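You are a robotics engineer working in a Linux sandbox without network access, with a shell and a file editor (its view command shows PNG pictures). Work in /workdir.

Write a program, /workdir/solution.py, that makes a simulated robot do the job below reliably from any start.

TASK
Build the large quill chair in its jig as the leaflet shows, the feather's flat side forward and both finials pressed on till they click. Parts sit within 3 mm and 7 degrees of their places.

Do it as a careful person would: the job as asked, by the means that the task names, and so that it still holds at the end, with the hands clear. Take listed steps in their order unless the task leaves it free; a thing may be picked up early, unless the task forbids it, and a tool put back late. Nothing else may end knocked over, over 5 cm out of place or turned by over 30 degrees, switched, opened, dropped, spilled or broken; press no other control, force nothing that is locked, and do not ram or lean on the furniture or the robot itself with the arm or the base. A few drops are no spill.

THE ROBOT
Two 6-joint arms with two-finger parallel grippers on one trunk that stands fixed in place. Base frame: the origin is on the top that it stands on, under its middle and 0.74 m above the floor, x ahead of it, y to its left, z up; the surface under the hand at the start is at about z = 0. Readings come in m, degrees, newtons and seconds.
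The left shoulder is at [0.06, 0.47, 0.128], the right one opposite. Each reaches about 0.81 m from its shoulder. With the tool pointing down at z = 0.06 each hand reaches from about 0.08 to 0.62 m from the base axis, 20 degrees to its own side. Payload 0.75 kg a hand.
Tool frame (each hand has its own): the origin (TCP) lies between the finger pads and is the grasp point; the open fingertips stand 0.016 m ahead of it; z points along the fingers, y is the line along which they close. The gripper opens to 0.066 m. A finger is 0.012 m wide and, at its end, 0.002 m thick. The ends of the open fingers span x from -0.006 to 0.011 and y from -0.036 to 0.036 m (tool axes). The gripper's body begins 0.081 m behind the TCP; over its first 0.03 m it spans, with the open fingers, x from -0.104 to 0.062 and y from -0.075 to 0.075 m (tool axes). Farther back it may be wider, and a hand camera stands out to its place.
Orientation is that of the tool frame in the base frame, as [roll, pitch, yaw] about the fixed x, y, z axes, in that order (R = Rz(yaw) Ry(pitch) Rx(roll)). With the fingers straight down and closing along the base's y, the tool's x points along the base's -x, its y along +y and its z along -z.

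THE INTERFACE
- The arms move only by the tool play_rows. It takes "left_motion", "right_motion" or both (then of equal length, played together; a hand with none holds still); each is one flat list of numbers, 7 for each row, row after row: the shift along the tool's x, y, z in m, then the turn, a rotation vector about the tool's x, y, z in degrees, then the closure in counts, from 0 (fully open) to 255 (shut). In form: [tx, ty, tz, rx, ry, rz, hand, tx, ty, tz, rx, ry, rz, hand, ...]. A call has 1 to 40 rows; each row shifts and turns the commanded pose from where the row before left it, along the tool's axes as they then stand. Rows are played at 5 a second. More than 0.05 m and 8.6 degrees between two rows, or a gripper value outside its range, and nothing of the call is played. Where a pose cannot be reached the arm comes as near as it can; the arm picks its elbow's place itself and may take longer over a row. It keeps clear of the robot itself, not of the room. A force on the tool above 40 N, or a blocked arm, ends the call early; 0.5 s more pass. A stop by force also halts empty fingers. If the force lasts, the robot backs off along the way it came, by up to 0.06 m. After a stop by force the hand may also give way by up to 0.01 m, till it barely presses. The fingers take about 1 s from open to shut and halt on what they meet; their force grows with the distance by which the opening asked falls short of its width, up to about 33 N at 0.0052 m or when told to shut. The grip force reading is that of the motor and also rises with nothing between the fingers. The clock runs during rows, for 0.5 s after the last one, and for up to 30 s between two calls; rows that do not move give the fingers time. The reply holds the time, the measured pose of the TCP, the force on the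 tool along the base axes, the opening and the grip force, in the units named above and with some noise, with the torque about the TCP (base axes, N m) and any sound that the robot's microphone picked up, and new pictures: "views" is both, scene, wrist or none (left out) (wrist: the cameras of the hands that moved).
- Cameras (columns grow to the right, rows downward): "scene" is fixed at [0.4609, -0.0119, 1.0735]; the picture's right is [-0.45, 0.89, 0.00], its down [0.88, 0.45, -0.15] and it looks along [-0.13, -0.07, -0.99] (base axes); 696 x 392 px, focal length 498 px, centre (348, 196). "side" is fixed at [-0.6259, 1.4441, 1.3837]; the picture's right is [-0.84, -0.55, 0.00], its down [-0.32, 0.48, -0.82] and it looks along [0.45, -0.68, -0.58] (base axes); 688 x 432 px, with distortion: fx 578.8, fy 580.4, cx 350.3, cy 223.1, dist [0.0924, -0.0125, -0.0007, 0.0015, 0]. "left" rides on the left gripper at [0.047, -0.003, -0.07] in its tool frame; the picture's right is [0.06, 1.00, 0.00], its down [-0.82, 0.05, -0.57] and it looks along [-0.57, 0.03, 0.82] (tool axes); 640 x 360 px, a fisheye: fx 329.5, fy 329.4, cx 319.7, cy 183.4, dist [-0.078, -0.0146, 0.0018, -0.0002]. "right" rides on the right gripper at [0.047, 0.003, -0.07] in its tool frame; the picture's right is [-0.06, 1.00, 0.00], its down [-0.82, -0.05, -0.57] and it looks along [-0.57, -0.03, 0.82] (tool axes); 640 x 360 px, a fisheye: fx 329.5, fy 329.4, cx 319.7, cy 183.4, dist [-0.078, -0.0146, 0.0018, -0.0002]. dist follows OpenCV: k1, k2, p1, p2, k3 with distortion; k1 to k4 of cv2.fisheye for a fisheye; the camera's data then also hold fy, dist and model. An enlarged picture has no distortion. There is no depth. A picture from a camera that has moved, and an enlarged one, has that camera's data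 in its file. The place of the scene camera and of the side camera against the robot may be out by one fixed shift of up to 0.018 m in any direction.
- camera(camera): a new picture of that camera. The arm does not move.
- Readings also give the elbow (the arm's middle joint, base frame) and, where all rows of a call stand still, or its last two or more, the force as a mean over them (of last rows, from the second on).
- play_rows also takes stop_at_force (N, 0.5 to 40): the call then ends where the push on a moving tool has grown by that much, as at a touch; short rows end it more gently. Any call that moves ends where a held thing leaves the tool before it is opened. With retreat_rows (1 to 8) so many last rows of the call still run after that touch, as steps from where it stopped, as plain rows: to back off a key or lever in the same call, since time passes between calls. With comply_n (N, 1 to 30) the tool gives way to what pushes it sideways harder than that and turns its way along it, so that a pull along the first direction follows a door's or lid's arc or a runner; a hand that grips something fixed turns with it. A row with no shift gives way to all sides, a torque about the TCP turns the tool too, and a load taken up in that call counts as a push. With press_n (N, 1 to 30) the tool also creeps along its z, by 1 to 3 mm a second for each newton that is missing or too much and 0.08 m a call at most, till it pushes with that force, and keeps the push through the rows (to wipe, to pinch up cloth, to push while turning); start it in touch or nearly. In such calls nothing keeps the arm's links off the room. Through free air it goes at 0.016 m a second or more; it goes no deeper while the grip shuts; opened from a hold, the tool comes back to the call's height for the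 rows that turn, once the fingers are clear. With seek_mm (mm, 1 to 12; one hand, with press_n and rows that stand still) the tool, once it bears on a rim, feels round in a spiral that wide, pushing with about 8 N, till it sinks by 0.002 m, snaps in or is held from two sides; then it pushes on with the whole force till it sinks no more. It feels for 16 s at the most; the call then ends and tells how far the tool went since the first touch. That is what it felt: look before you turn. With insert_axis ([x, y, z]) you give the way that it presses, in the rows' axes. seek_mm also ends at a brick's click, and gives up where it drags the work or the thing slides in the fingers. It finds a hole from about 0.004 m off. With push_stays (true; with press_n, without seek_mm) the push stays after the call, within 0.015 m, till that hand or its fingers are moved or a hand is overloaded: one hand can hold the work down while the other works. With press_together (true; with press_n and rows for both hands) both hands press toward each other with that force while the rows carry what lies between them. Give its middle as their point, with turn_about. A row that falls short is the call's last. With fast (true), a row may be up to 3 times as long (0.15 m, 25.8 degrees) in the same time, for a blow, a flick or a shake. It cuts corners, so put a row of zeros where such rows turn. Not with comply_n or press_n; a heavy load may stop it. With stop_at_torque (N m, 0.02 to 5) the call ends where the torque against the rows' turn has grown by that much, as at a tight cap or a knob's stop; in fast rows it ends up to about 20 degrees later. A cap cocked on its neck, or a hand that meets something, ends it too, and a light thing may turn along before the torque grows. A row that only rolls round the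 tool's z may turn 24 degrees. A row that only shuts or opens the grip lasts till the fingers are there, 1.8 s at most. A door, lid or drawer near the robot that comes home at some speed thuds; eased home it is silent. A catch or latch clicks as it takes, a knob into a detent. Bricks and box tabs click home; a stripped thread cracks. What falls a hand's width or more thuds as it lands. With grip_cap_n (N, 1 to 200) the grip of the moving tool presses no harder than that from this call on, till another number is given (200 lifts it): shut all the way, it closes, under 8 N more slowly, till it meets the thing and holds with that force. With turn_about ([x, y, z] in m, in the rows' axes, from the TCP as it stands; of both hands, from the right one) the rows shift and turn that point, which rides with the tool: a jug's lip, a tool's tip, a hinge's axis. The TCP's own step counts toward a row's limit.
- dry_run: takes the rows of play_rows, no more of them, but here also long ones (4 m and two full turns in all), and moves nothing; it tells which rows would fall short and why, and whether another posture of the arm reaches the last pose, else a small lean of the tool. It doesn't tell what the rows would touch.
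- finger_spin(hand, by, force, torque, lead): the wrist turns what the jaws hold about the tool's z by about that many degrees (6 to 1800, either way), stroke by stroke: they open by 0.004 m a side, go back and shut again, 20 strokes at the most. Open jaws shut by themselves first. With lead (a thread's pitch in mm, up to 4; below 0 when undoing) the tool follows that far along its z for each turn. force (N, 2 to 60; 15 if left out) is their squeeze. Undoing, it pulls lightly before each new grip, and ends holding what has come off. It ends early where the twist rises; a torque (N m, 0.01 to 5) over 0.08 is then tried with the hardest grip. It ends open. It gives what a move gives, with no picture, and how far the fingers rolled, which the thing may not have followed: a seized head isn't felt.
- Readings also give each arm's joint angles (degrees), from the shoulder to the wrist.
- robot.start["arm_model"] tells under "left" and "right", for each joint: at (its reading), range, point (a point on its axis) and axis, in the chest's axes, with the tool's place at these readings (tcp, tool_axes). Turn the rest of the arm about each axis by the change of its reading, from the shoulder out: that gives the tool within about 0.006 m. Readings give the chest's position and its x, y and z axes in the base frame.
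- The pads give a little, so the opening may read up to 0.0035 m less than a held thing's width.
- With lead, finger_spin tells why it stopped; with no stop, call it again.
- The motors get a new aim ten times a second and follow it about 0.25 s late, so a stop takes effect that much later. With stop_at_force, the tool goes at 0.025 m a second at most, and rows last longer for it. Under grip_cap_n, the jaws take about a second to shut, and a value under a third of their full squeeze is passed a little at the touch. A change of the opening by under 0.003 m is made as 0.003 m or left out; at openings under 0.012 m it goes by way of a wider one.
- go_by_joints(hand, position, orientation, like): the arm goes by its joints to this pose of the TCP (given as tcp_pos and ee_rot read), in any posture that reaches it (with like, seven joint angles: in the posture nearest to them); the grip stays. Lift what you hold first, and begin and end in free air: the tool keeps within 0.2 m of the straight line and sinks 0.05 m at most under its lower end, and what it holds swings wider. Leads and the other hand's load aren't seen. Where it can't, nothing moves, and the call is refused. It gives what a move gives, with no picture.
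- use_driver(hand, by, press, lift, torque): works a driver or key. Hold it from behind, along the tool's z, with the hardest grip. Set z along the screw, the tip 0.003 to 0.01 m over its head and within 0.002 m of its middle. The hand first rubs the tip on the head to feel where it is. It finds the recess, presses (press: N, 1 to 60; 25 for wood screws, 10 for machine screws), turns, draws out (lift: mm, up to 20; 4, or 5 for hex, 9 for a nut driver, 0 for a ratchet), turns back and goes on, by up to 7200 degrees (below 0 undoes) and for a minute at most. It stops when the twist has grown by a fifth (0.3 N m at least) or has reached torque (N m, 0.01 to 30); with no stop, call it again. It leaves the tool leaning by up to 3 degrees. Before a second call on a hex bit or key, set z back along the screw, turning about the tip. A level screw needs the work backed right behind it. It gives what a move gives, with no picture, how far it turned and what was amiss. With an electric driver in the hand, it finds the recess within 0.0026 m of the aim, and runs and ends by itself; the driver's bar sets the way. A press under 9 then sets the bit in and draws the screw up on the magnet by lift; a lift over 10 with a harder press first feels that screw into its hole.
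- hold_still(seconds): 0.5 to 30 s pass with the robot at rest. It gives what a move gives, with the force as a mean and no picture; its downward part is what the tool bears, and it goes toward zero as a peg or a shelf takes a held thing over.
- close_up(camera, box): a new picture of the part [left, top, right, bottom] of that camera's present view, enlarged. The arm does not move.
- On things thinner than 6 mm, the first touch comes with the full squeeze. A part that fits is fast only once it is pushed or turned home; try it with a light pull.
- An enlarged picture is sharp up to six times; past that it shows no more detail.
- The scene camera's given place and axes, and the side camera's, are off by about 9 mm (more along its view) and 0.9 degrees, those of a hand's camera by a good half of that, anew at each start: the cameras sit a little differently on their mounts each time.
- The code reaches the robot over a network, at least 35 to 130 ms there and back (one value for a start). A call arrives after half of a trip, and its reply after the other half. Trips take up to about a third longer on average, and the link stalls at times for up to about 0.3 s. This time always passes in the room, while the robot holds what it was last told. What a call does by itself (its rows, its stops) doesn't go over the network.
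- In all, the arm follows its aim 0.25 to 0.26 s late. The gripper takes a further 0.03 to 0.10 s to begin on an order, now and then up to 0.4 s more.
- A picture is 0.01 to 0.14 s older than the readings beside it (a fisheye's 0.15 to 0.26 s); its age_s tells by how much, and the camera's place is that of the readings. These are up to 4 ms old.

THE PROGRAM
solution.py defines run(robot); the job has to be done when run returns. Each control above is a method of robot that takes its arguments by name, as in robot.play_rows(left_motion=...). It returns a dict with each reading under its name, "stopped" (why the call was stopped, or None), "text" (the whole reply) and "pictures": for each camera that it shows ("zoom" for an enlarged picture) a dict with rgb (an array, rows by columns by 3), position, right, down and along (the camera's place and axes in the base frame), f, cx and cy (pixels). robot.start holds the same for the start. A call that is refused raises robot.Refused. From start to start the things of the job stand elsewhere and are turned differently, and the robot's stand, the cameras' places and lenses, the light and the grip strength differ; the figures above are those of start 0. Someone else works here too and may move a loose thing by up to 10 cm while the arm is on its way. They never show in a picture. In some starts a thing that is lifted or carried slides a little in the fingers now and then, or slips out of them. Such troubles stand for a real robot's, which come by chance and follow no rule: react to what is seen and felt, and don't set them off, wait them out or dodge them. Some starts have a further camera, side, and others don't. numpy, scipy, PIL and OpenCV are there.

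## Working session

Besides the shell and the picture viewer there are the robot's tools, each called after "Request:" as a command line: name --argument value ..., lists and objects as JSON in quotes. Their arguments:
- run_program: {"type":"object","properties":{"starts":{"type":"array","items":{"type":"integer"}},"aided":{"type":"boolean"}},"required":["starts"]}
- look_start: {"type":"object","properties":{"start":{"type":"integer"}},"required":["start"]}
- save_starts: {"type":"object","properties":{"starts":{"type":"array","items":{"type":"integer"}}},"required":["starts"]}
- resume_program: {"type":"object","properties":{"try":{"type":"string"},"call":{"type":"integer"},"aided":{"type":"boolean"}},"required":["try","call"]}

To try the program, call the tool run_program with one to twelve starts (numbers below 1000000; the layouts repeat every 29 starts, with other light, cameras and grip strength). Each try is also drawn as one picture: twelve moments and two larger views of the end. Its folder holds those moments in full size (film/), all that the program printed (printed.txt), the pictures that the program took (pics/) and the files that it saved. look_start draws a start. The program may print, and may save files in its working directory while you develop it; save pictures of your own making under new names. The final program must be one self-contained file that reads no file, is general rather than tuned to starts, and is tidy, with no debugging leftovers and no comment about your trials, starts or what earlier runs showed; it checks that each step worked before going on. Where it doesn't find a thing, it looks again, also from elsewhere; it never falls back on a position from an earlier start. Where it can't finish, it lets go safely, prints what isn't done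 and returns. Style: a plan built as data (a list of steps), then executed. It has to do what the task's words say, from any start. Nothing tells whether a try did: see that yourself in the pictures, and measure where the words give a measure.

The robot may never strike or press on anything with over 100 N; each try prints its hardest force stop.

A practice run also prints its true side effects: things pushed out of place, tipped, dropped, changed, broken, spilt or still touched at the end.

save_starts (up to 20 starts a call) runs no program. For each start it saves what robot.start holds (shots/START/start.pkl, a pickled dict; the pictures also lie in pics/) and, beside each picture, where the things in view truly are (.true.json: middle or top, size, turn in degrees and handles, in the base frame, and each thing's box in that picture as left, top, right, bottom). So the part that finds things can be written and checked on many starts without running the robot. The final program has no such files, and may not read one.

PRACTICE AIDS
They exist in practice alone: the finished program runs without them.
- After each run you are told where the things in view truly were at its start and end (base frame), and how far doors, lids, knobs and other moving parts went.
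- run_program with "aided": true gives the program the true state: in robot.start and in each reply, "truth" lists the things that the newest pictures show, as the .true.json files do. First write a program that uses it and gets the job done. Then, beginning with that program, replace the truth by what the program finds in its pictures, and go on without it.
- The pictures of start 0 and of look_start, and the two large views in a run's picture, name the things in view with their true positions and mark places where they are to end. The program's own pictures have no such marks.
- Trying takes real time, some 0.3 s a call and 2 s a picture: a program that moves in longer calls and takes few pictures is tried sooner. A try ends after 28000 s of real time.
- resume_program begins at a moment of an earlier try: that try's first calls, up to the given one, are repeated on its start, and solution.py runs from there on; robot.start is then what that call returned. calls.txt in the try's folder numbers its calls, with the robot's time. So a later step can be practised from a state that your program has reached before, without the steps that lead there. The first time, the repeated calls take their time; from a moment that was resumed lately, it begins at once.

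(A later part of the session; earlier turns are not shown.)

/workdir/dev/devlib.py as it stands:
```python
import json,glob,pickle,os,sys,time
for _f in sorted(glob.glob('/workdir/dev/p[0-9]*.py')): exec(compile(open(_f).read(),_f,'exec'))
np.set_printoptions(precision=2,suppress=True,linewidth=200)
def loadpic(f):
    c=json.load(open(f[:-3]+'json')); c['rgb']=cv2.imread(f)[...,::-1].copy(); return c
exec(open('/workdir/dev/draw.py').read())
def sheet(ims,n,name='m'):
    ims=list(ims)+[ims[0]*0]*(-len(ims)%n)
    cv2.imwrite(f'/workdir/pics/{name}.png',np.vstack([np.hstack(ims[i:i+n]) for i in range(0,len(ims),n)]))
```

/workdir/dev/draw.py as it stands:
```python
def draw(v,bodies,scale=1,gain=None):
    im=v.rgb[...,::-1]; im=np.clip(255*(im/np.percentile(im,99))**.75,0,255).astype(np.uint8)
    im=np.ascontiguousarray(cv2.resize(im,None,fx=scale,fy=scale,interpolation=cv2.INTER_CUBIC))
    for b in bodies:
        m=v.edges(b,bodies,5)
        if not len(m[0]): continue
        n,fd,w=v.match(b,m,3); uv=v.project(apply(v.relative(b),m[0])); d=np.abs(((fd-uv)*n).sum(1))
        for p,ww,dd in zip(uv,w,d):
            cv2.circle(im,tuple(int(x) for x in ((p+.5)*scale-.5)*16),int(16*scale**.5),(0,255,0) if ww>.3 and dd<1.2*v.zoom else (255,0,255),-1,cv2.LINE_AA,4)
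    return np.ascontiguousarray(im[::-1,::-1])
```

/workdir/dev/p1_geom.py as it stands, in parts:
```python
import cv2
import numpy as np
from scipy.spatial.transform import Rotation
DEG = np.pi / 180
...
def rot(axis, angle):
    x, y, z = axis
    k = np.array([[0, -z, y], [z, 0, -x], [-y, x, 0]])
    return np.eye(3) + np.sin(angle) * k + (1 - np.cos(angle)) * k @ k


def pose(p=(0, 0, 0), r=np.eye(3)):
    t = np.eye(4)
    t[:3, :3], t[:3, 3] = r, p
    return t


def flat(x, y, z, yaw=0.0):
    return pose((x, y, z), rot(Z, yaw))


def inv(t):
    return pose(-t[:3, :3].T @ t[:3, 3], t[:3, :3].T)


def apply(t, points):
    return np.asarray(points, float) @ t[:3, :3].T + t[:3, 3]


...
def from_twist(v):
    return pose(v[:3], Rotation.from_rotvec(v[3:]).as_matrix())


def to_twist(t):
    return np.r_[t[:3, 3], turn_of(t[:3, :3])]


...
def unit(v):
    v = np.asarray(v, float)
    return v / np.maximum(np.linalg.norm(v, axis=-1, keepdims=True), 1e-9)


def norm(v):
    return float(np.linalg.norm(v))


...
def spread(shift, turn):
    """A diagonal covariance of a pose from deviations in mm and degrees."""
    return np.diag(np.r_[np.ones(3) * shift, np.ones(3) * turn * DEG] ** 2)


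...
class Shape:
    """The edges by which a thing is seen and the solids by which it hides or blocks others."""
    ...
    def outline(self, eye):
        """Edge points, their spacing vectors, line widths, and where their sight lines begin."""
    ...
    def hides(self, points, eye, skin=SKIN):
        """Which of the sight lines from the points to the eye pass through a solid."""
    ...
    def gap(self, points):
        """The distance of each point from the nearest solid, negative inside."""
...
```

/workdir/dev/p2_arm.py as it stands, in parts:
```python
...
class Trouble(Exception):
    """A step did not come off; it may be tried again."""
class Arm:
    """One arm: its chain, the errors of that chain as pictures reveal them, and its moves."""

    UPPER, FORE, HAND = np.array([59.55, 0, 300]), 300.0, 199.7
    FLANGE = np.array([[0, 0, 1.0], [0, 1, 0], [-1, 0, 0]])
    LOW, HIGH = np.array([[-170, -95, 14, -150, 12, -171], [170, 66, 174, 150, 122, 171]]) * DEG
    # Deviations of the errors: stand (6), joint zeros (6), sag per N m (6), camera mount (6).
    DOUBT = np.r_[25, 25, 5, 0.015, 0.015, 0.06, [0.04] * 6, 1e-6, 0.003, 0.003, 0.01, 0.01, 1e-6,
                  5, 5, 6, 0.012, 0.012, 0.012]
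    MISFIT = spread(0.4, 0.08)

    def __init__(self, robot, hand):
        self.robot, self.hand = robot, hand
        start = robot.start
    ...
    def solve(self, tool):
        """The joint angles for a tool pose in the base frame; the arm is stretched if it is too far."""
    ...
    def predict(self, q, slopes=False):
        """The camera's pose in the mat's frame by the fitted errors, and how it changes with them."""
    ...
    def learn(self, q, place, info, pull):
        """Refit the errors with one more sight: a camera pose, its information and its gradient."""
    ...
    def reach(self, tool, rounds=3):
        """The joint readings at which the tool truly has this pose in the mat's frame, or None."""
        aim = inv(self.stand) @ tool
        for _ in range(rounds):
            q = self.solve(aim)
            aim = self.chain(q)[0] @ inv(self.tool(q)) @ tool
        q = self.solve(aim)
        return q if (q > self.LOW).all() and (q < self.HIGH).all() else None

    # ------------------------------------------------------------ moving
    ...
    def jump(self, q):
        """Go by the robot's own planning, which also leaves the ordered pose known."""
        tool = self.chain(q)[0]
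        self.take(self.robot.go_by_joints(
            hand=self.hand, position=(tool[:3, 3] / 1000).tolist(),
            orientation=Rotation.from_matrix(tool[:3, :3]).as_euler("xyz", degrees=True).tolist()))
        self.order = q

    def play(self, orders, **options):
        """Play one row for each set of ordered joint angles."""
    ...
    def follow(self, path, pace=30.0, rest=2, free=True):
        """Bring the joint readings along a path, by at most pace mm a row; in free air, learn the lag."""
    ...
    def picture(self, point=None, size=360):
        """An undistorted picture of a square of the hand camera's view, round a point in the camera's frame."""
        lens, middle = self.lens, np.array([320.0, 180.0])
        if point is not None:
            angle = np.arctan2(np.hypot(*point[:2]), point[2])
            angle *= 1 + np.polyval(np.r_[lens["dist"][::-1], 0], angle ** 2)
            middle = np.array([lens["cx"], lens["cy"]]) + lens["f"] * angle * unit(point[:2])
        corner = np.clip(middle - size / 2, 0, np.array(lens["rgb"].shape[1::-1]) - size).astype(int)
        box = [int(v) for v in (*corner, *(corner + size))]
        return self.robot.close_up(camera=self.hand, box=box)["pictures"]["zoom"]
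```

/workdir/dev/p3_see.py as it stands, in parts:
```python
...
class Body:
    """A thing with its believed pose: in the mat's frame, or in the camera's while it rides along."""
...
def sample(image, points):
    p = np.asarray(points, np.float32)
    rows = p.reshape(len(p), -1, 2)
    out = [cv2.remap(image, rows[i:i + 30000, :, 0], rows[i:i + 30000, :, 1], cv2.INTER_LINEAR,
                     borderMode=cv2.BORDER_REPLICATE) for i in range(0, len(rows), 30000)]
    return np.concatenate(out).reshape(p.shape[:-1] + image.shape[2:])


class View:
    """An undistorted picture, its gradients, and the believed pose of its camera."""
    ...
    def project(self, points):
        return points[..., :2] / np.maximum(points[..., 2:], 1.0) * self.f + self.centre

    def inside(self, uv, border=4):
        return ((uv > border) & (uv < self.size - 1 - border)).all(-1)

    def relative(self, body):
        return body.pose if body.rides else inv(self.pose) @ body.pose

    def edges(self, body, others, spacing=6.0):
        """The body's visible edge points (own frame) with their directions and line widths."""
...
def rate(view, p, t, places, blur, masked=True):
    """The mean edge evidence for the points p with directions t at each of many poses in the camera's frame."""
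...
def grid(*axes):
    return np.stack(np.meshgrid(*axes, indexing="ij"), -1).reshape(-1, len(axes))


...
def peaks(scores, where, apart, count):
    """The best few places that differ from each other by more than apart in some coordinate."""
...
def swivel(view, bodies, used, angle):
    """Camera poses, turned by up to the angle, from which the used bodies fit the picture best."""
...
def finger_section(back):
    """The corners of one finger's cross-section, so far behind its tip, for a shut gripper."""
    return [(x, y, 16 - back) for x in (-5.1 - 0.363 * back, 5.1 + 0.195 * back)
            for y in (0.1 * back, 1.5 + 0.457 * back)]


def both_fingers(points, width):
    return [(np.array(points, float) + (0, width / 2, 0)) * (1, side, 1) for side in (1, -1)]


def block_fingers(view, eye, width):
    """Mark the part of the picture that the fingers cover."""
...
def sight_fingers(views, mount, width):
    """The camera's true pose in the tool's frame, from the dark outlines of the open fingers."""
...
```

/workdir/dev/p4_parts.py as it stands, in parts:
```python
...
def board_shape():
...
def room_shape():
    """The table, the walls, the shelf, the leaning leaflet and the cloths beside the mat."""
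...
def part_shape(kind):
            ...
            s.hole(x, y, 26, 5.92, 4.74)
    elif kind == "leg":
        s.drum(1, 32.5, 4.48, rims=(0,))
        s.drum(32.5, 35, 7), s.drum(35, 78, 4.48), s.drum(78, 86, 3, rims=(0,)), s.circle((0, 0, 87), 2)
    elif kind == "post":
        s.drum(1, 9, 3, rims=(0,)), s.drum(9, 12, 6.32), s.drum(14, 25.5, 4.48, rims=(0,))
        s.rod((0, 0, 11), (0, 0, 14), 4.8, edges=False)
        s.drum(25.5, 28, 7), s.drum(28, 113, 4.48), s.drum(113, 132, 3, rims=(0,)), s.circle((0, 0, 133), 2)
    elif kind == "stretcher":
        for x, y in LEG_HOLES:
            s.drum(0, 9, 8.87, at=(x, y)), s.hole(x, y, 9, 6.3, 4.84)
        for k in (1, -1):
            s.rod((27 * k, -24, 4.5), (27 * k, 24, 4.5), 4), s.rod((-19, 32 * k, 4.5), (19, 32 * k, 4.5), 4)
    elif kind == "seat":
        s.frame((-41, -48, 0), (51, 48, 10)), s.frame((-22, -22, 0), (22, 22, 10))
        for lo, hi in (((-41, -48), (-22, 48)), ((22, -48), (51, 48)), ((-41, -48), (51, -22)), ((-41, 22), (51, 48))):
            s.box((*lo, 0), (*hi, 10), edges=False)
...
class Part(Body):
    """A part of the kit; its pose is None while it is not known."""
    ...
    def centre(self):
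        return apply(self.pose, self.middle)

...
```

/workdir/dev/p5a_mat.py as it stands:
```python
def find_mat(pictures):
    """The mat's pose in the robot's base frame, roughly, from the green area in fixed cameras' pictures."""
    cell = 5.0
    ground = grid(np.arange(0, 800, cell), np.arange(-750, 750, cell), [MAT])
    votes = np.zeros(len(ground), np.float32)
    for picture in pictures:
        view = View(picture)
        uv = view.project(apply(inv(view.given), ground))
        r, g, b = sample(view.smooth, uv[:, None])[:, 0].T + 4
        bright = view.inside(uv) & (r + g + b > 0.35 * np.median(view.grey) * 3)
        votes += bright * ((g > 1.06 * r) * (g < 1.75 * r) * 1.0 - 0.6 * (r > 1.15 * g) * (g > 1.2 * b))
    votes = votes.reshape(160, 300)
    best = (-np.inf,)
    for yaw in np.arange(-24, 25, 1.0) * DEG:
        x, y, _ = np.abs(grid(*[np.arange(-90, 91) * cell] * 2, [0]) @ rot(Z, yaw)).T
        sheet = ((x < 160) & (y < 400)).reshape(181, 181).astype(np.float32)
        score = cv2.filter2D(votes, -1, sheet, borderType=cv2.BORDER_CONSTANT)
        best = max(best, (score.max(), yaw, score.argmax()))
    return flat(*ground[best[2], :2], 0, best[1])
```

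```bash
cd /workdir/dev; rm p5a_mat.py; cat > p5_bench.py <<'EOF'
# ---------------------------------------------------------------- the bench: what is where

def find_mat(pictures):
    """The mat's pose in the robot's base frame, roughly, from the green area in the pictures."""
    cell = 5.0
    ground = grid(np.arange(0, 800, cell), np.arange(-750, 750, cell), [MAT])
    votes = np.zeros(len(ground), np.float32)
    for picture in pictures:
        view = View(picture)
        uv = view.project(apply(inv(view.given), ground))
        r, g, b = sample(view.smooth, uv[:, None])[:, 0].T + 4
        bright = view.inside(uv) & (r + g + b > np.median(view.grey))
        votes += bright * ((g > 1.06 * r) * (g < 1.75 * r) * 1.0 - 0.6 * (r > 1.15 * g) * (g > 1.2 * b))
    best = (-np.inf,)
    for yaw in np.arange(-20, 21, 1.0) * DEG:
        x, y, _ = np.abs(grid(*[np.arange(-90, 91) * cell] * 2, [0]) @ rot(Z, yaw)).T
        sheet = ((x < 160) & (y < 400)).reshape(181, 181).astype(np.float32)
        score = cv2.filter2D(votes.reshape(160, 300), -1, sheet, borderType=cv2.BORDER_CONSTANT).ravel()
        score[np.abs(ground[:, 1]) > 300] = -np.inf
        best = max(best, (score.max(), yaw, score.argmax()))
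    return flat(*ground[best[2], :2], 0, best[1])


def pointing(point, heading=0.0, lean=0.0):
    """A tool pose whose fingers lean from straight down toward a heading, the camera below them."""
    return pose(point, rot(Z, heading) @ rot(Y, -lean) @ np.diag([-1.0, 1, -1]))


@functools.lru_cache(None)
def hand_balls(width):
    """Balls (centres and radii, in the tool's frame) that cover the hand with a margin."""
    balls = []
    for back in (0, 3, 6, 10, 14, 19, 24, 30, 36, 43, 50, 57, 64):
        a, b, c, d = np.array(finger_section(back))
        ring = np.vstack([np.linspace(a, c, 3 + back // 12), np.linspace(b, d, 3 + back // 12)])
        balls += [np.c_[side, np.full(len(ring), 0.8 + 0.06 * back)] for side in both_fingers(ring, width)]
    for xs, ys, zs, radius in (((-28, -14, 0, 14, 28), np.linspace(-68, 68, 11), (-88, -104), 13),
                               ((-97, -80, -63, -46), (-21, -7, 7, 21), (-88, -104), 13),
                               ((-85, -55), (0,), (-125,), 30), ((48,), (-8, 8), (-72, -90), 19),
                               ((0,), (0,), (-140, -170, -200), 45)):
        points = grid(xs, ys, zs)
        balls.append(np.c_[points, np.full(len(points), radius)])
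    for side in both_fingers(grid((-22, -3, 16), (14, 28), (-55, -70)), width):
        balls.append(np.c_[side, np.full(len(side), 11)])
    return np.vstack(balls)


class Bench:
    """The arms, the believed poses of all things, and looking and travelling among them."""

    SLACK = spread(0.15, 0.15)

    def __init__(self, robot):
        self.robot = robot
        self.arms = [Arm(robot, "left"), Arm(robot, "right")]
        self.mat = Body("mat", board_shape(), np.eye(4))
        self.room = Body("room", room_shape(), np.eye(4))
        self.jig = Part("jig", flat(-35, 0, MAT), spread((1.5, 1.5, 0.05), (0.05, 0.05, 1)))
        racked = ([("leg", 95, y, MAT) for y in (300, 252, 204, 156)]
                  + [("post", 105, -156, 13), ("post", 105, -268, 13), ("feather", 105, -212, 13)])
        self.parts = [Part(kind, flat(*at), spread(0.3, 0.5)) for kind, *at in racked]
        self.parts += [Part(kind) for kind in ("stretcher", "seat", "pad", "rail", "crest", "finial", "finial")]

    def standing(self):
        """The parts whose places are known and which no hand holds."""
        return [p for p in [self.jig] + self.parts if p.pose is not None and not p.rides]

    # ------------------------------------------------------------ moving among things

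    def clearance(self, arm, tool, width, load=None, ignore=()):
        """The least distance from the hand, and from a load's points in its frame, to anything else."""
        balls = hand_balls(2 * round(width / 2))
        if load is not None:
            balls = np.vstack([balls, np.c_[load, np.ones(len(load))]])
        points, radii = apply(tool, balls[:, :3]), balls[:, 3]
        least = self.room.shape.gap(points[::2] if points[:, 2].min() > 60 else points)
        least = (least - (radii[::2] if points[:, 2].min() > 60 else radii)).min()
        low = points[:, 2] - radii < 60
        if low.any():
            least = min(least, (self.mat.shape.gap(points[low]) - radii[low]).min())
        for part in self.standing():
            near = np.linalg.norm(points - part.centre(), axis=1) - radii < part.radius + min(least, 30)
            if near.any() and part not in ignore:
                least = min(least, (part.shape.gap(apply(inv(part.pose), points[near])) - radii[near]).min())
        return least

    def travel(self, arm, goal):
        """Go to the goal's joint angles by a way that keeps clear of everything."""
        load = apply(arm.eye @ arm.held.pose, arm.held.hull) if arm.held else None

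        def room_at(q):
            tool = arm.tool(q)
            return tool[:3, 3], self.clearance(arm, tool, arm.width, load)

        def clear(a, b):
            count = 2 + int(np.abs(b - a) @ (550, 550, 450, 200, 220, 80) / 14)
            for q in np.linspace(a, b, count)[np.argsort(np.abs(np.linspace(-1, 1, count)))]:
                at, room = room_at(q)
                if room < min([16] + [r - 1.5 + 0.12 * norm(at - p) for p, r in ends]):
                    return False
            return True

        def raised(q):
            tool = arm.tool(q)
            ways = [arm.reach(pose((0, 0, up)) @ tool) for up in (50, 110, 190)]
            ways += [arm.reach(tool @ pose((0, 0, -70)))]
            ways += [q - np.array([0, up, 0, 0, -up, 0]) * DEG for up in (12, 25, 40)]
            return [q] + [w for w in ways if w is not None and arm.allows(w) and clear(q, w)]

        ends = [room_at(arm.q), room_at(goal)]
        if clear(arm.q, goal):
            return arm.follow([goal])
        pairs = list(itertools.product(raised(arm.q), raised(goal)))
        pairs.sort(key=lambda p: norm(p[0] - arm.q) + norm(p[1] - p[0]) + norm(goal - p[1]))
        for middle in (None, np.array([(arm.q[0] + goal[0]) / 2, -0.45, 1.7, 0, 1.3, (arm.q[5] + goal[5]) / 2])):
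            for a, b in pairs:
                way = [a, b] if middle is None else [a, middle, b]
                if all(clear(u, v) for u, v in zip(way, way[1:])):
                    return arm.follow(way + [goal])
        raise Trouble(f"no clear way for the {arm.hand} arm")

    def rest_pose(self, arm):
        return arm.solve(pointing(arm.shoulder * (1, 0.95, 0) + (210, 0, 270), -0.1 * arm.side))

    def make_way(self, arm):
        """Send the other arm back to its own side."""
        for other in self.arms:
            if other is not arm and np.abs(other.q - self.rest_pose(other)).max() > 0.1:
                self.travel(other, self.rest_pose(other))

    def gaze(self, arm, point, distance, turn=0.0, lean=0.0):
        """Bring the camera to look at a point from a distance, near the given turn and lean; False if it can't."""
        out = apply(arm.stand, arm.shoulder)
        heading = np.arctan2(point[1] - out[1], point[0] - out[0]) + turn * DEG
        changes = sorted(grid((0, 25, -25, 50, -50, 90, -90), (0, 10, -10, 20, 30, 45), (0, 40, 90)),
                         key=lambda c: np.abs(c) @ (0.5, 1, 0.7))
        for more_turn, more_lean, back in changes:
            tool = pointing((0, 0, 0), heading + more_turn * DEG, (lean + more_lean) * DEG)
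            camera = tool @ arm.eye
            tool[:3, 3] = point - camera[:3, 3] - (distance + back) * camera[:3, :3] @ unit((0, -0.22, 1))
            q = arm.reach(tool)
            if q is not None and strain(q) < 3 and self.clearance(arm, tool, 66) > 12:
                self.make_way(arm)
                self.travel(arm, q)
                return True
        return False

    # ------------------------------------------------------------ looking

    def shoot(self, arm, spots=()):
        """A wide picture and enlarged ones of spots (point, radius), posed by the arm's readings."""
        pictures = [arm.picture()]
        for point, radius in spots:
            c = apply(inv(arm.camera()), point)
            if c[2] > 20:
                pictures.append(arm.picture(c, int(np.clip(700 * radius / norm(c), 100, 260))))
        views = [View(picture) for picture in pictures]
        q = arm.solve(views[0].given @ inv(arm.mount))
        place, j = arm.predict(q, True)
        for view in views:
            view.q, view.pose, view.cov = q, place, 2 * (j @ arm.error_cov @ j.T + arm.MISFIT)
            block_fingers(view, arm.eye, arm.width)
        return views

    def in_sight(self, view, arm):
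        things = []
        for part in self.standing():
            c = apply(inv(view.pose), part.centre())
            if c[2] > -part.radius and np.abs(c[:2]).max() < 0.8 * c[2] + 1.3 * part.radius:
                things.append(part)
        return [self.mat] + things + ([arm.held] if arm.held else [])

    def register(self, arm, views, doubted=()):
        """Fit the camera and all things in sight but the doubted ones; learn the arm's errors from it."""
        view = views[0]
        bodies = self.in_sight(view, arm)
        used = [b for b in bodies if b not in doubted and not b.rides]
        guess, info = view.pose, np.linalg.inv(view.cov)
        if len(arm.sights) < 4:
            view.pose = self.lock_on(view, bodies, used, 0.3 if not arm.sights else 0.1)
            guess = view.pose
        before = [(part, part.pose, part.cov) for part in used[1:]]
        for part in used[1:]:
            part.cov = part.cov + self.SLACK
        fit(views, bodies, used, used[1:], (6, 4, 3, 2))
        for part, place, cov in before:
            if part.seen < 15 or part.share() < 0.45:
                part.pose, part.cov = place, cov
        seen, matched = (sum(getattr(b, k) for b in used) for k in ("seen", "matched"))
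        if matched > 0.4 * seen + 20:
            arm.learn(view.q, view.pose, np.linalg.inv(view.cov) - info, info @ to_twist(inv(guess) @ view.pose))
            arm.last_sight = (view.q, to_twist(inv(arm.predict(view.q)) @ view.pose))
            return True
        for view in views:
            view.pose = arm.camera(view.q)
        return False

    def lock_on(self, view, bodies, used, angle):
        """The camera's pose while the arm's errors are still little known."""
        start, cov, best = view.pose, view.cov, (0, view.pose)
        for place in [start] + swivel(view, bodies, used, angle):
            view.pose, view.cov = place, spread(25, 4)
            fit([view], bodies, used, [], (14, 11, 8, 5, 3))
            best = max(best, (sum(b.matched for b in used), view.pose), key=lambda b: b[0])
        view.cov = cov
        return best[1]

    def measure(self, arm, views, part, starts, cov):
        """Fit a part from each of several starting poses, the camera fixed; keep the best fit."""
        view, results = views[0], []
        place, certainty = view.pose, view.cov
        bodies = [b for b in self.in_sight(view, arm) if b is not part] + [part]
        for k, start in enumerate(starts):
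            part.pose, part.cov, view.cov = start, cov, spread(0.01, 0.002)
            fit(views, bodies, [part], [part], (9, 6, 4, 3, 2) if k else (6, 4, 3, 2))
            results.append((part.matched - 0.35 * part.seen + 3 * (k == 0), part.pose, part.cov, part.seen, part.matched))
            view.pose = place
        view.cov = certainty
        _, part.pose, part.cov, part.seen, part.matched = max(results, key=lambda r: r[0])
        return part.share()

    def likely(self, arm, view, part, moves, apart):
        """The part's pose, and those few of the moved poses that suit the picture best."""
        bodies = [b for b in self.in_sight(view, arm) if b is not part] + [part]
        p, t, _, _ = view.edges(part, bodies, 5)
        if len(p) < 8:
            return [part.pose]
        places = moves @ part.pose
        thin = slice(None, None, len(p) // 150 + 1)
        scores = rate(view, p[thin], t[thin], places if part.rides else inv(view.pose) @ places, 2)
        where = (places @ np.c_[part.hull[[0, len(part.hull) // 2, -1]], np.ones(3)].T).reshape(len(places), -1)
        return [part.pose] + [places[k] for k in peaks(scores, where, apart, 3)]

    # ------------------------------------------------------------ finding loose parts

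    def rests(self, part):
        """The ways in which a part may lie, as poses at the origin."""
        on_side = {"finial": (85, 6.5), "leg": (89, 6), "post": (91, 7), "feather": (90, 5)}.get(part.name)
        if on_side is None:
            return [np.eye(4)]
        return [pose((0, 0, on_side[1]), rot(Y, on_side[0] * DEG))]

    def spot(self, arm, view, part):
        """Search one picture for a loose part; returns how well the best place fits, and that place."""
        r, g, b = cv2.split(cv2.blur(view.smooth, (3, 3)) + 2)
        foreign = np.pad((r > 1.03 * g) | (view.blocked > 0), 1)
        to_cam, found = inv(view.pose), []
        ground = grid(np.arange(-300, 270, 3.0), np.arange(-560, 560, 3.0), [0])
        ground[:, 2] = np.where((np.abs(ground[:, :2]) < (160, 400)).all(1), MAT, 0)
        if part.name in ("stretcher", "seat", "rail", "crest"):
            battens = Shape()
            battens.boxes = self.mat.shape.boxes[3:]
            ground[battens.gap(ground) < 36, 2] = 16
        c = apply(to_cam, ground)
        ground = ground[view.inside(view.project(c), 10) & (c[:, 2] < 480) & (c[:, 2] > 30)]
        for other in self.standing():
            if other is not part:
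                ground = ground[other.shape.gap(apply(inv(other.pose), ground + (0, 0, 6))) > 4]
        if len(ground) < 50:
            return 0, None
        cores = np.array([(lo + hi) / 2 for lo, hi in part.shape.boxes] + [(a + b) / 2 for a, b, *_ in part.shape.rods]
                         + [c for c, _ in part.shape.balls])[:8]
        period = 2 * np.pi / (part.turns if part.turns < 24 and part.name != "feather" else 1)
        middle = ground[np.linalg.norm(view.project(apply(to_cam, ground)) - view.size * (0.5, 0.4), axis=1).argmin()]
        for rest in self.rests(part):
            rest = pose(-apply(rest, part.middle) * (1, 1, 0)) @ rest
            for yaw in np.linspace(0, period, int(period * max(part.radius, 14) / 5), endpoint=False):
                lying = flat(0, 0, 0, yaw) @ rest
                uv = view.project(apply(to_cam, ground[:, None] + apply(lying, cores)))
                u, v = np.clip(uv + 1.5, 0, view.size + 1).astype(int).transpose(2, 0, 1)
                spots = ground[foreign[v, u].mean(1) > 0.7]
                if not len(spots):
                    continue
                p, t, _, start, ok = part.shape.outline(inv(to_cam @ pose(middle) @ lying)[:3, 3])
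                ok &= ~part.shape.hides(start, inv(to_cam @ pose(middle) @ lying)[:3, 3])
                p, t = p[ok], t[ok]
                places = np.tile(lying, (len(spots), 1, 1))
                places[:, :3, 3] += spots
                for count, keep in ((24, 150), (140, 5)):
                    thin = np.linspace(0, len(p) - 1, count).astype(int)
                    scores = rate(view, p[thin], t[thin], to_cam @ places, 3)
                    order = np.argsort(-scores)[:keep]
                    places, scores = places[order], scores[order]
                found += zip(scores, places)
        if not found:
            return 0, None
        scores, places = np.array([f[0] for f in found]), np.array([f[1] for f in found])
        ends = np.array([part.middle, part.middle + (part.radius, 0, 0)])
        where = np.array([apply(place, ends).ravel() for place in places])
        best = (0, None)
        for k in peaks(scores, where, 8, 6):
            share = self.measure(arm, [view], part, [places[k]] * 2, self.lying_doubt(part))
            whole = len(part.shape.outline(inv(view.relative(part))[:3, 3])[0])
            best = max(best, (share * min(1, part.seen / 40) * self.coloured(view, part), part.pose), key=lambda b: b[0])
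        part.pose = None
        return best

    def lying_doubt(self, part):
        if part.name in ("stretcher", "seat", "rail", "crest", "pad"):
            return spread((4, 4, 4), (4, 4, 6))
        return spread((1.5, 4, 4), (12, 3, 0.1))

    def coloured(self, view, part):
        return 1.0

    def survey(self):
        """Find the mat, learn each arm's errors and look over the kit."""
        for arm in self.arms:
            arm.jump(self.rest_pose(arm))
        pictures = [self.robot.camera(camera="scene")["pictures"]["scene"]]
        for arm in self.arms:
            arm.follow([arm.solve(pointing((270, 230 * arm.side, 290), -0.5 * arm.side, -0.2))], rest=4)
            pictures.append(arm.picture())
        stand = inv(find_mat(pictures))
        self.album = []
        for arm, picture in zip(self.arms, pictures[1:]):
            arm.stand = stand
            arm.eye, _ = sight_fingers([View(picture)], arm.mount, arm.width)
            arm.errors[18:] = to_twist(inv(arm.mount) @ arm.eye)
        for arm in self.arms:
            plain = []
            for x, y, distance, turn, lean in ((0, 130, 300, 20, 0), (-30, 300, 270, 0, -20), (120, 320, 270, -15, -20),
                                               (80, 60, 270, 0, -10), (-20, 130, 190, -30, 25), (0, 180, 200, 60, 5)):
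                if self.gaze(arm, np.array([x, y * arm.side, MAT]), distance, turn * arm.side, lean):
                    arm.play([arm.order] * 2)
                    views = self.shoot(arm)
                    plain.append(View(arm.last_picture))
                    if self.register(arm, views):
                        self.album.append((arm, views[0]))
            arm.eye, share = sight_fingers(plain[:4], arm.mount, arm.width)
            if len(arm.sights) < 3 or share < 0.5:
                raise Trouble(f"the {arm.hand} camera does not make out the mat and the fingers")


def strain(q):
    """How awkward a posture is."""
    waist, _, elbow, roll, pitch, spin = q / DEG
    return ((roll / 70) ** 2 + (spin / 130) ** 2 + (max(0, 55 - elbow) / 22) ** 2 + (max(0, elbow - 140) / 25) ** 2
            + (max(0, 32 - pitch) / 14) ** 2 + (max(0, pitch - 105) / 14) ** 2)


EOF
python - <<'EOF'
s=open('/workdir/dev/p2_arm.py').read()
s=s.replace("[[-170, -95, 14, -150, 12, -171]","[[-170, -95, 24, -150, 12, -171]")
s=s.replace('''        return q if (q > self.LOW).all() and (q < self.HIGH).all() else None
''','''        return q if self.allows(q) else None

    def allows(self, q):
        return (q > self.LOW).all() and (q < self.HIGH).all()
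''')
s=s.replace('''        return self.robot.close_up(camera=self.hand, box=box)["pictures"]["zoom"]''','''        self.last_picture = self.robot.close_up(camera=self.hand, box=box)["pictures"]["zoom"]
        return self.last_picture''')
open('/workdir/dev/p2_arm.py','w').write(s)
s=open('/workdir/dev/p1_geom.py').read()
s=s.replace("import cv2\n","import functools\nimport itertools\n\nimport cv2\n",1)
open('/workdir/dev/p1_geom.py','w').write(s)
EOF
cat > exp3.py <<'EOF'
import pickle,time
def run(robot):
    np.set_printoptions(precision=2,suppress=True,linewidth=200)
    b=Bench(robot); t0=time.process_time(); reg=b.register
    def register(arm,views,**k):
        g=views[0].pose; ok=reg(arm,views,**k); d=to_twist(inv(g)@views[0].pose); u=b.in_sight(views[0],arm)
        print(arm.hand,ok,int(sum(x.matched for x in u)),sum(x.seen for x in u),d[:3],d[3:]/DEG,file=open('log.txt','a')); return ok
    b.register=register
    try: b.survey()
    finally:
        pickle.dump(dict(album=[(a.hand,dict(rgb=v.rgb.astype('uint8'),f=v.f,cx=v.centre[0]+.5,cy=v.centre[1]+.5,position=[0,0,0],right=X,down=Y,along=Z),v.pose,a.eye) for a,v in b.album],start={k:v for k,v in robot.start.items()}),open('album.pkl','wb'))
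    for a in b.arms: print(a.hand,len(a.sights),(a.stand@from_twist(a.errors[:6]))[:3,3].round(),'eye-kin',to_twist(inv(a.mount@from_twist(a.errors[18:]))@a.eye)*[1,1,1,57,57,57])
    print('cpu',round(time.process_time()-t0))
EOF
cat p[1-5]*.py exp3.py > ../solution.py
```

```text
(no output)
```

Request:
run_program --starts '[0,1,7]'

```text
start 0: the program ran to its end; ended at 76 s after 45 calls; force stops 0; side effects: none; picture: runs/012_start0/film.png
truly, at the start (base frame, m): swan quill leg middle [0.455, 0.22, 0.054], turned -90.0 degrees; swan quill leg middle [0.455, 0.172, 0.054], turned -90.0 degrees; swan quill leg middle [0.455, 0.124, 0.054], turned -90.0 degrees; swan quill leg middle [0.455, 0.076, 0.054], turned -90.0 degrees; quill stretcher frame middle [0.35, 0.085, 0.023], turned -90.0 degrees; maple seat frame middle [0.339, 0.265, 0.022], turned -117.0 degrees; long quill post middle [0.465, -0.236, 0.08], turned -90.0 degrees; long quill post middle [0.465, -0.348, 0.08], turned -90.0 degrees; maple back rail middle [0.38, -0.25, 0.023], turned -90.0 degrees; feather splat middle [0.465, -0.289, 0.055], turned -90.0 degrees; arched crest rail middle [0.33, -0.25, 0.028], turned -90.0 degrees; drop-in seat pad middle [0.46, -0.448, 0.019], turned 165.0 degrees; brass finial middle [0.341, -0.378, 0.017], turned -106.0 degrees; brass finial middle [0.332, -0.466, 0.017], turned 129.0 degrees; weighted chair jig middle [0.325, -0.08, 0.023], turned -90.0 degrees; chair job board middle [0.36, -0.08, 0.014], turned -90.0 degrees
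truly, at the end (base frame, m): swan quill leg middle [0.455, 0.22, 0.054], turned -90.0 degrees; swan quill leg middle [0.455, 0.172, 0.054], turned -90.0 degrees; swan quill leg middle [0.455, 0.124, 0.054], turned -90.0 degrees; swan quill leg middle [0.455, 0.076, 0.054], turned -90.0 degrees; quill stretcher frame middle [0.35, 0.085, 0.023], turned -90.0 degrees; maple seat frame middle [0.339, 0.265, 0.022], turned -117.0 degrees; long quill post middle [0.465, -0.236, 0.08], turned -90.0 degrees; long quill post middle [0.465, -0.348, 0.08], turned -90.0 degrees; maple back rail middle [0.38, -0.25, 0.023], turned -90.0 degrees; feather splat middle [0.465, -0.289, 0.055], turned -90.0 degrees; arched crest rail middle [0.33, -0.25, 0.028], turned -90.0 degrees; drop-in seat pad middle [0.46, -0.448, 0.019], turned 165.0 degrees; brass finial middle [0.341, -0.378, 0.017], turned -106.0 degrees; brass finial middle [0.332, -0.466, 0.017], turned 129.0 degrees; weighted chair jig middle [0.325, -0.08, 0.023], turned -90.0 degrees; chair job board middle [0.36, -0.08, 0.014], turned -90.0 degrees
left 6 [-365.   78.   -0.] eye-kin [-0.3   3.06  3.29 -0.07  0.13  0.17]
right 6 [-353.   81.   -0.] eye-kin [ 0.7   3.18  2.48 -0.08 -0.19 -0.  ]
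cpu 9

start 1: the program ran to its end; ended at 76 s after 45 calls; force stops 0; side effects: none; picture: runs/012_start1/film.png
truly, at the start (base frame, m): swan quill leg middle [0.455, 0.17, 0.054], turned -90.0 degrees; swan quill leg middle [0.455, 0.122, 0.054], turned -90.0 degrees; swan quill leg middle [0.455, 0.074, 0.054], turned -90.0 degrees; swan quill leg middle [0.455, 0.026, 0.054], turned -90.0 degrees; quill stretcher frame middle [0.35, 0.035, 0.023], turned -90.0 degrees; maple seat frame middle [0.28, 0.208, 0.021], turned -110.0 degrees; long quill post middle [0.465, -0.286, 0.08], turned -90.0 degrees; long quill post middle [0.465, -0.398, 0.08], turned -90.0 degrees; maple back rail middle [0.38, -0.3, 0.023], turned -90.0 degrees; feather splat middle [0.465, -0.339, 0.055], turned -90.0 degrees; arched crest rail middle [0.508, -0.279, 0.02], turned 96.0 degrees; drop-in seat pad middle [0.313, -0.437, 0.019], turned -131.0 degrees; brass finial middle [0.373, -0.528, 0.017], turned 74.0 degrees; brass finial middle [0.43, -0.447, 0.017], turned -21.0 degrees; weighted chair jig middle [0.325, -0.13, 0.023], turned -90.0 degrees; chair job board middle [0.36, -0.13, 0.014], turned -90.0 degrees
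truly, at the end (base frame, m): swan quill leg middle [0.455, 0.17, 0.054], turned -90.0 degrees; swan quill leg middle [0.455, 0.122, 0.054], turned -90.0 degrees; swan quill leg middle [0.455, 0.074, 0.054], turned -90.0 degrees; swan quill leg middle [0.455, 0.026, 0.054], turned -90.0 degrees; quill stretcher frame middle [0.35, 0.035, 0.023], turned -90.0 degrees; maple seat frame middle [0.28, 0.208, 0.021], turned -110.0 degrees; long quill post middle [0.465, -0.286, 0.08], turned -90.0 degrees; long quill post middle [0.465, -0.398, 0.08], turned -90.0 degrees; maple back rail middle [0.38, -0.3, 0.023], turned -90.0 degrees; feather splat middle [0.465, -0.339, 0.055], turned -90.0 degrees; arched crest rail middle [0.508, -0.279, 0.02], turned 96.0 degrees; drop-in seat pad middle [0.313, -0.437, 0.019], turned -131.0 degrees; brass finial middle [0.373, -0.528, 0.017], turned 74.0 degrees; brass finial middle [0.43, -0.447, 0.017], turned -21.0 degrees; weighted chair jig middle [0.325, -0.13, 0.023], turned -90.0 degrees; chair job board middle [0.36, -0.13, 0.014], turned -90.0 degrees
left 6 [-358.  130.    2.] eye-kin [ 0.67  2.58  1.81 -0.03  0.08  0.25]
right 4 [-361.  123.    7.] eye-kin [ -1.04   8.54 -25.09  -0.41   0.84   0.57]
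cpu 9

start 7: the program ran to its end; ended at 74 s after 45 calls; force stops 0; side effects: none; picture: runs/012_start7/film.png
truly, at the start (base frame, m): swan quill leg middle [0.455, 0.32, 0.054], turned -90.0 degrees; swan quill leg middle [0.455, 0.272, 0.054], turned -90.0 degrees; swan quill leg middle [0.455, 0.224, 0.054], turned -90.0 degrees; swan quill leg middle [0.455, 0.176, 0.054], turned -90.0 degrees; quill stretcher frame middle [0.35, 0.185, 0.023], turned -90.0 degrees; maple seat frame middle [0.265, 0.347, 0.02], turned 165.0 degrees; long quill post middle [0.465, -0.136, 0.08], turned -90.0 degrees; long quill post middle [0.465, -0.248, 0.08], turned -90.0 degrees; maple back rail middle [0.38, -0.15, 0.023], turned -90.0 degrees; feather splat middle [0.465, -0.189, 0.055], turned -90.0 degrees; arched crest rail middle [0.486, -0.014, 0.02], turned -56.0 degrees; drop-in seat pad middle [0.453, -0.322, 0.019], turned -96.0 degrees; brass finial middle [0.3, -0.351, 0.017], turned 89.0 degrees; brass finial middle [0.549, -0.249, 0.007], turned 0.0 degrees; weighted chair jig middle [0.325, 0.02, 0.023], turned -90.0 degrees; chair job board middle [0.36, 0.02, 0.014], turned -90.0 degrees
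truly, at the end (base frame, m): swan quill leg middle [0.455, 0.32, 0.054], turned -90.0 degrees; swan quill leg middle [0.455, 0.272, 0.054], turned -90.0 degrees; swan quill leg middle [0.455, 0.224, 0.054], turned -90.0 degrees; swan quill leg middle [0.455, 0.176, 0.054], turned -90.0 degrees; quill stretcher frame middle [0.35, 0.185, 0.023], turned -90.0 degrees; maple seat frame middle [0.265, 0.347, 0.02], turned 165.0 degrees; long quill post middle [0.465, -0.136, 0.08], turned -90.0 degrees; long quill post middle [0.465, -0.248, 0.08], turned -90.0 degrees; maple back rail middle [0.38, -0.15, 0.023], turned -90.0 degrees; feather splat middle [0.465, -0.189, 0.055], turned -90.0 degrees; arched crest rail middle [0.486, -0.014, 0.02], turned -56.0 degrees; drop-in seat pad middle [0.453, -0.322, 0.019], turned -96.0 degrees; brass finial middle [0.3, -0.351, 0.017], turned 89.0 degrees; brass finial middle [0.549, -0.249, 0.007], turned 0.0 degrees; weighted chair jig middle [0.325, 0.02, 0.023], turned -90.0 degrees; chair job board middle [0.36, 0.02, 0.014], turned -90.0 degrees
left 6 [-360.  -22.   -2.] eye-kin [-1.44  2.04  2.6   0.02  0.25  0.02]
right 6 [-357.  -20.    1.] eye-kin [ 0.51  2.76  3.02  0.08 -0.09 -0.21]
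cpu 9
```

```bash
cd /workdir/dev; cat ../runs/012_start1/log.txt ../runs/012_start7/log.txt; cat > alb.py <<'EOF'
from devlib import *
class R: pass
def load(run):
    D=pickle.load(open(f'../runs/{run}/album.pkl','rb')); r=R(); r.start=D['start']; b=Bench(r); b.album=[]
    for h,p,T,eye in D['album']:
        a=b.arms[h=='right']; a.eye=eye; v=View(p,T); block_fingers(v,eye,66); b.album.append((a,v))
    return b
if __name__=='__main__':
    b=load(sys.argv[1]); ims=[]
    for a,v in b.album:
        im=draw(v,b.in_sight(v,a)); im[cv2.morphologyEx(v.blocked,cv2.MORPH_GRADIENT,np.ones((2,2)))[::-1,::-1]>0]=(0,255,255); ims.append(cv2.resize(im,(400,400),interpolation=cv2.INTER_AREA))
    sheet(ims,4)
EOF
python alb.py 012_start1
```

```text
left True 1073 1336 [ 11.25 -18.25 -12.82] [-0.46  0.66  0.93]
left True 965 1230 [0.67 0.75 0.72] [0.03 0.35 0.16]
left True 731 822 [ 0.64 -0.52  0.46] [ 0.13 -0.05  0.03]
left True 885 1051 [0.31 1.12 0.03] [-0.08  0.06  0.04]
left True 946 1282 [ 0.65 -0.07  0.44] [ 0.11 -0.09 -0.  ]
left True 884 1106 [ 0.24 -0.17 -0.16] [-0.02  0.04  0.01]
right True 561 995 [26.76  2.22 -0.1 ] [ 1.36 -1.26  6.58]
right True 694 746 [ 4.66 -6.79 -1.82] [-2.53 -2.4  -1.  ]
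right True 497 608 [ 7.59  0.58 12.66] [1.38 0.22 1.09]
right True 762 889 [ 3.31 -7.81 -7.45] [-1.27 -1.43 -0.36]
right False 261 1138 [ 0. -0. -0.] [-0. -0. -0.]
right False 233 916 [ 0. -0. -0.] [-0. -0. -0.]
left True 941 1265 [-7.99  1.1   1.61] [-0.04  4.67 -2.26]
left True 853 1125 [-0.78  7.78 -0.61] [0.37 1.34 0.52]
left True 623 772 [-1.48  0.15 -0.7 ] [ 0.14 -0.   -0.12]
left True 747 913 [-0.07 -0.63 -0.42] [-0.04  0.03 -0.01]
left True 876 1271 [ 1.   -0.12  0.82] [-0.07 -0.03  0.01]
left True 987 1260 [-0.17  0.82  0.36] [ 0.04 -0.05 -0.01]
right True 837 961 [-5.28 -4.57 -5.1 ] [0.59 0.25 2.61]
right True 815 931 [0.2  3.19 0.17] [ 0.11 -0.17  0.05]
right True 413 524 [-0.48  0.03  0.95] [ 0.06  0.05 -0.02]
right True 849 952 [ 0.48 -0.25 -0.31] [-0.04  0.04 -0.02]
right True 940 1256 [ 0.17  0.06 -0.39] [ 0.09  0.04 -0.01]
right True 808 979 [-0.05 -0.15 -0.24] [0.06 0.03 0.  ]
```

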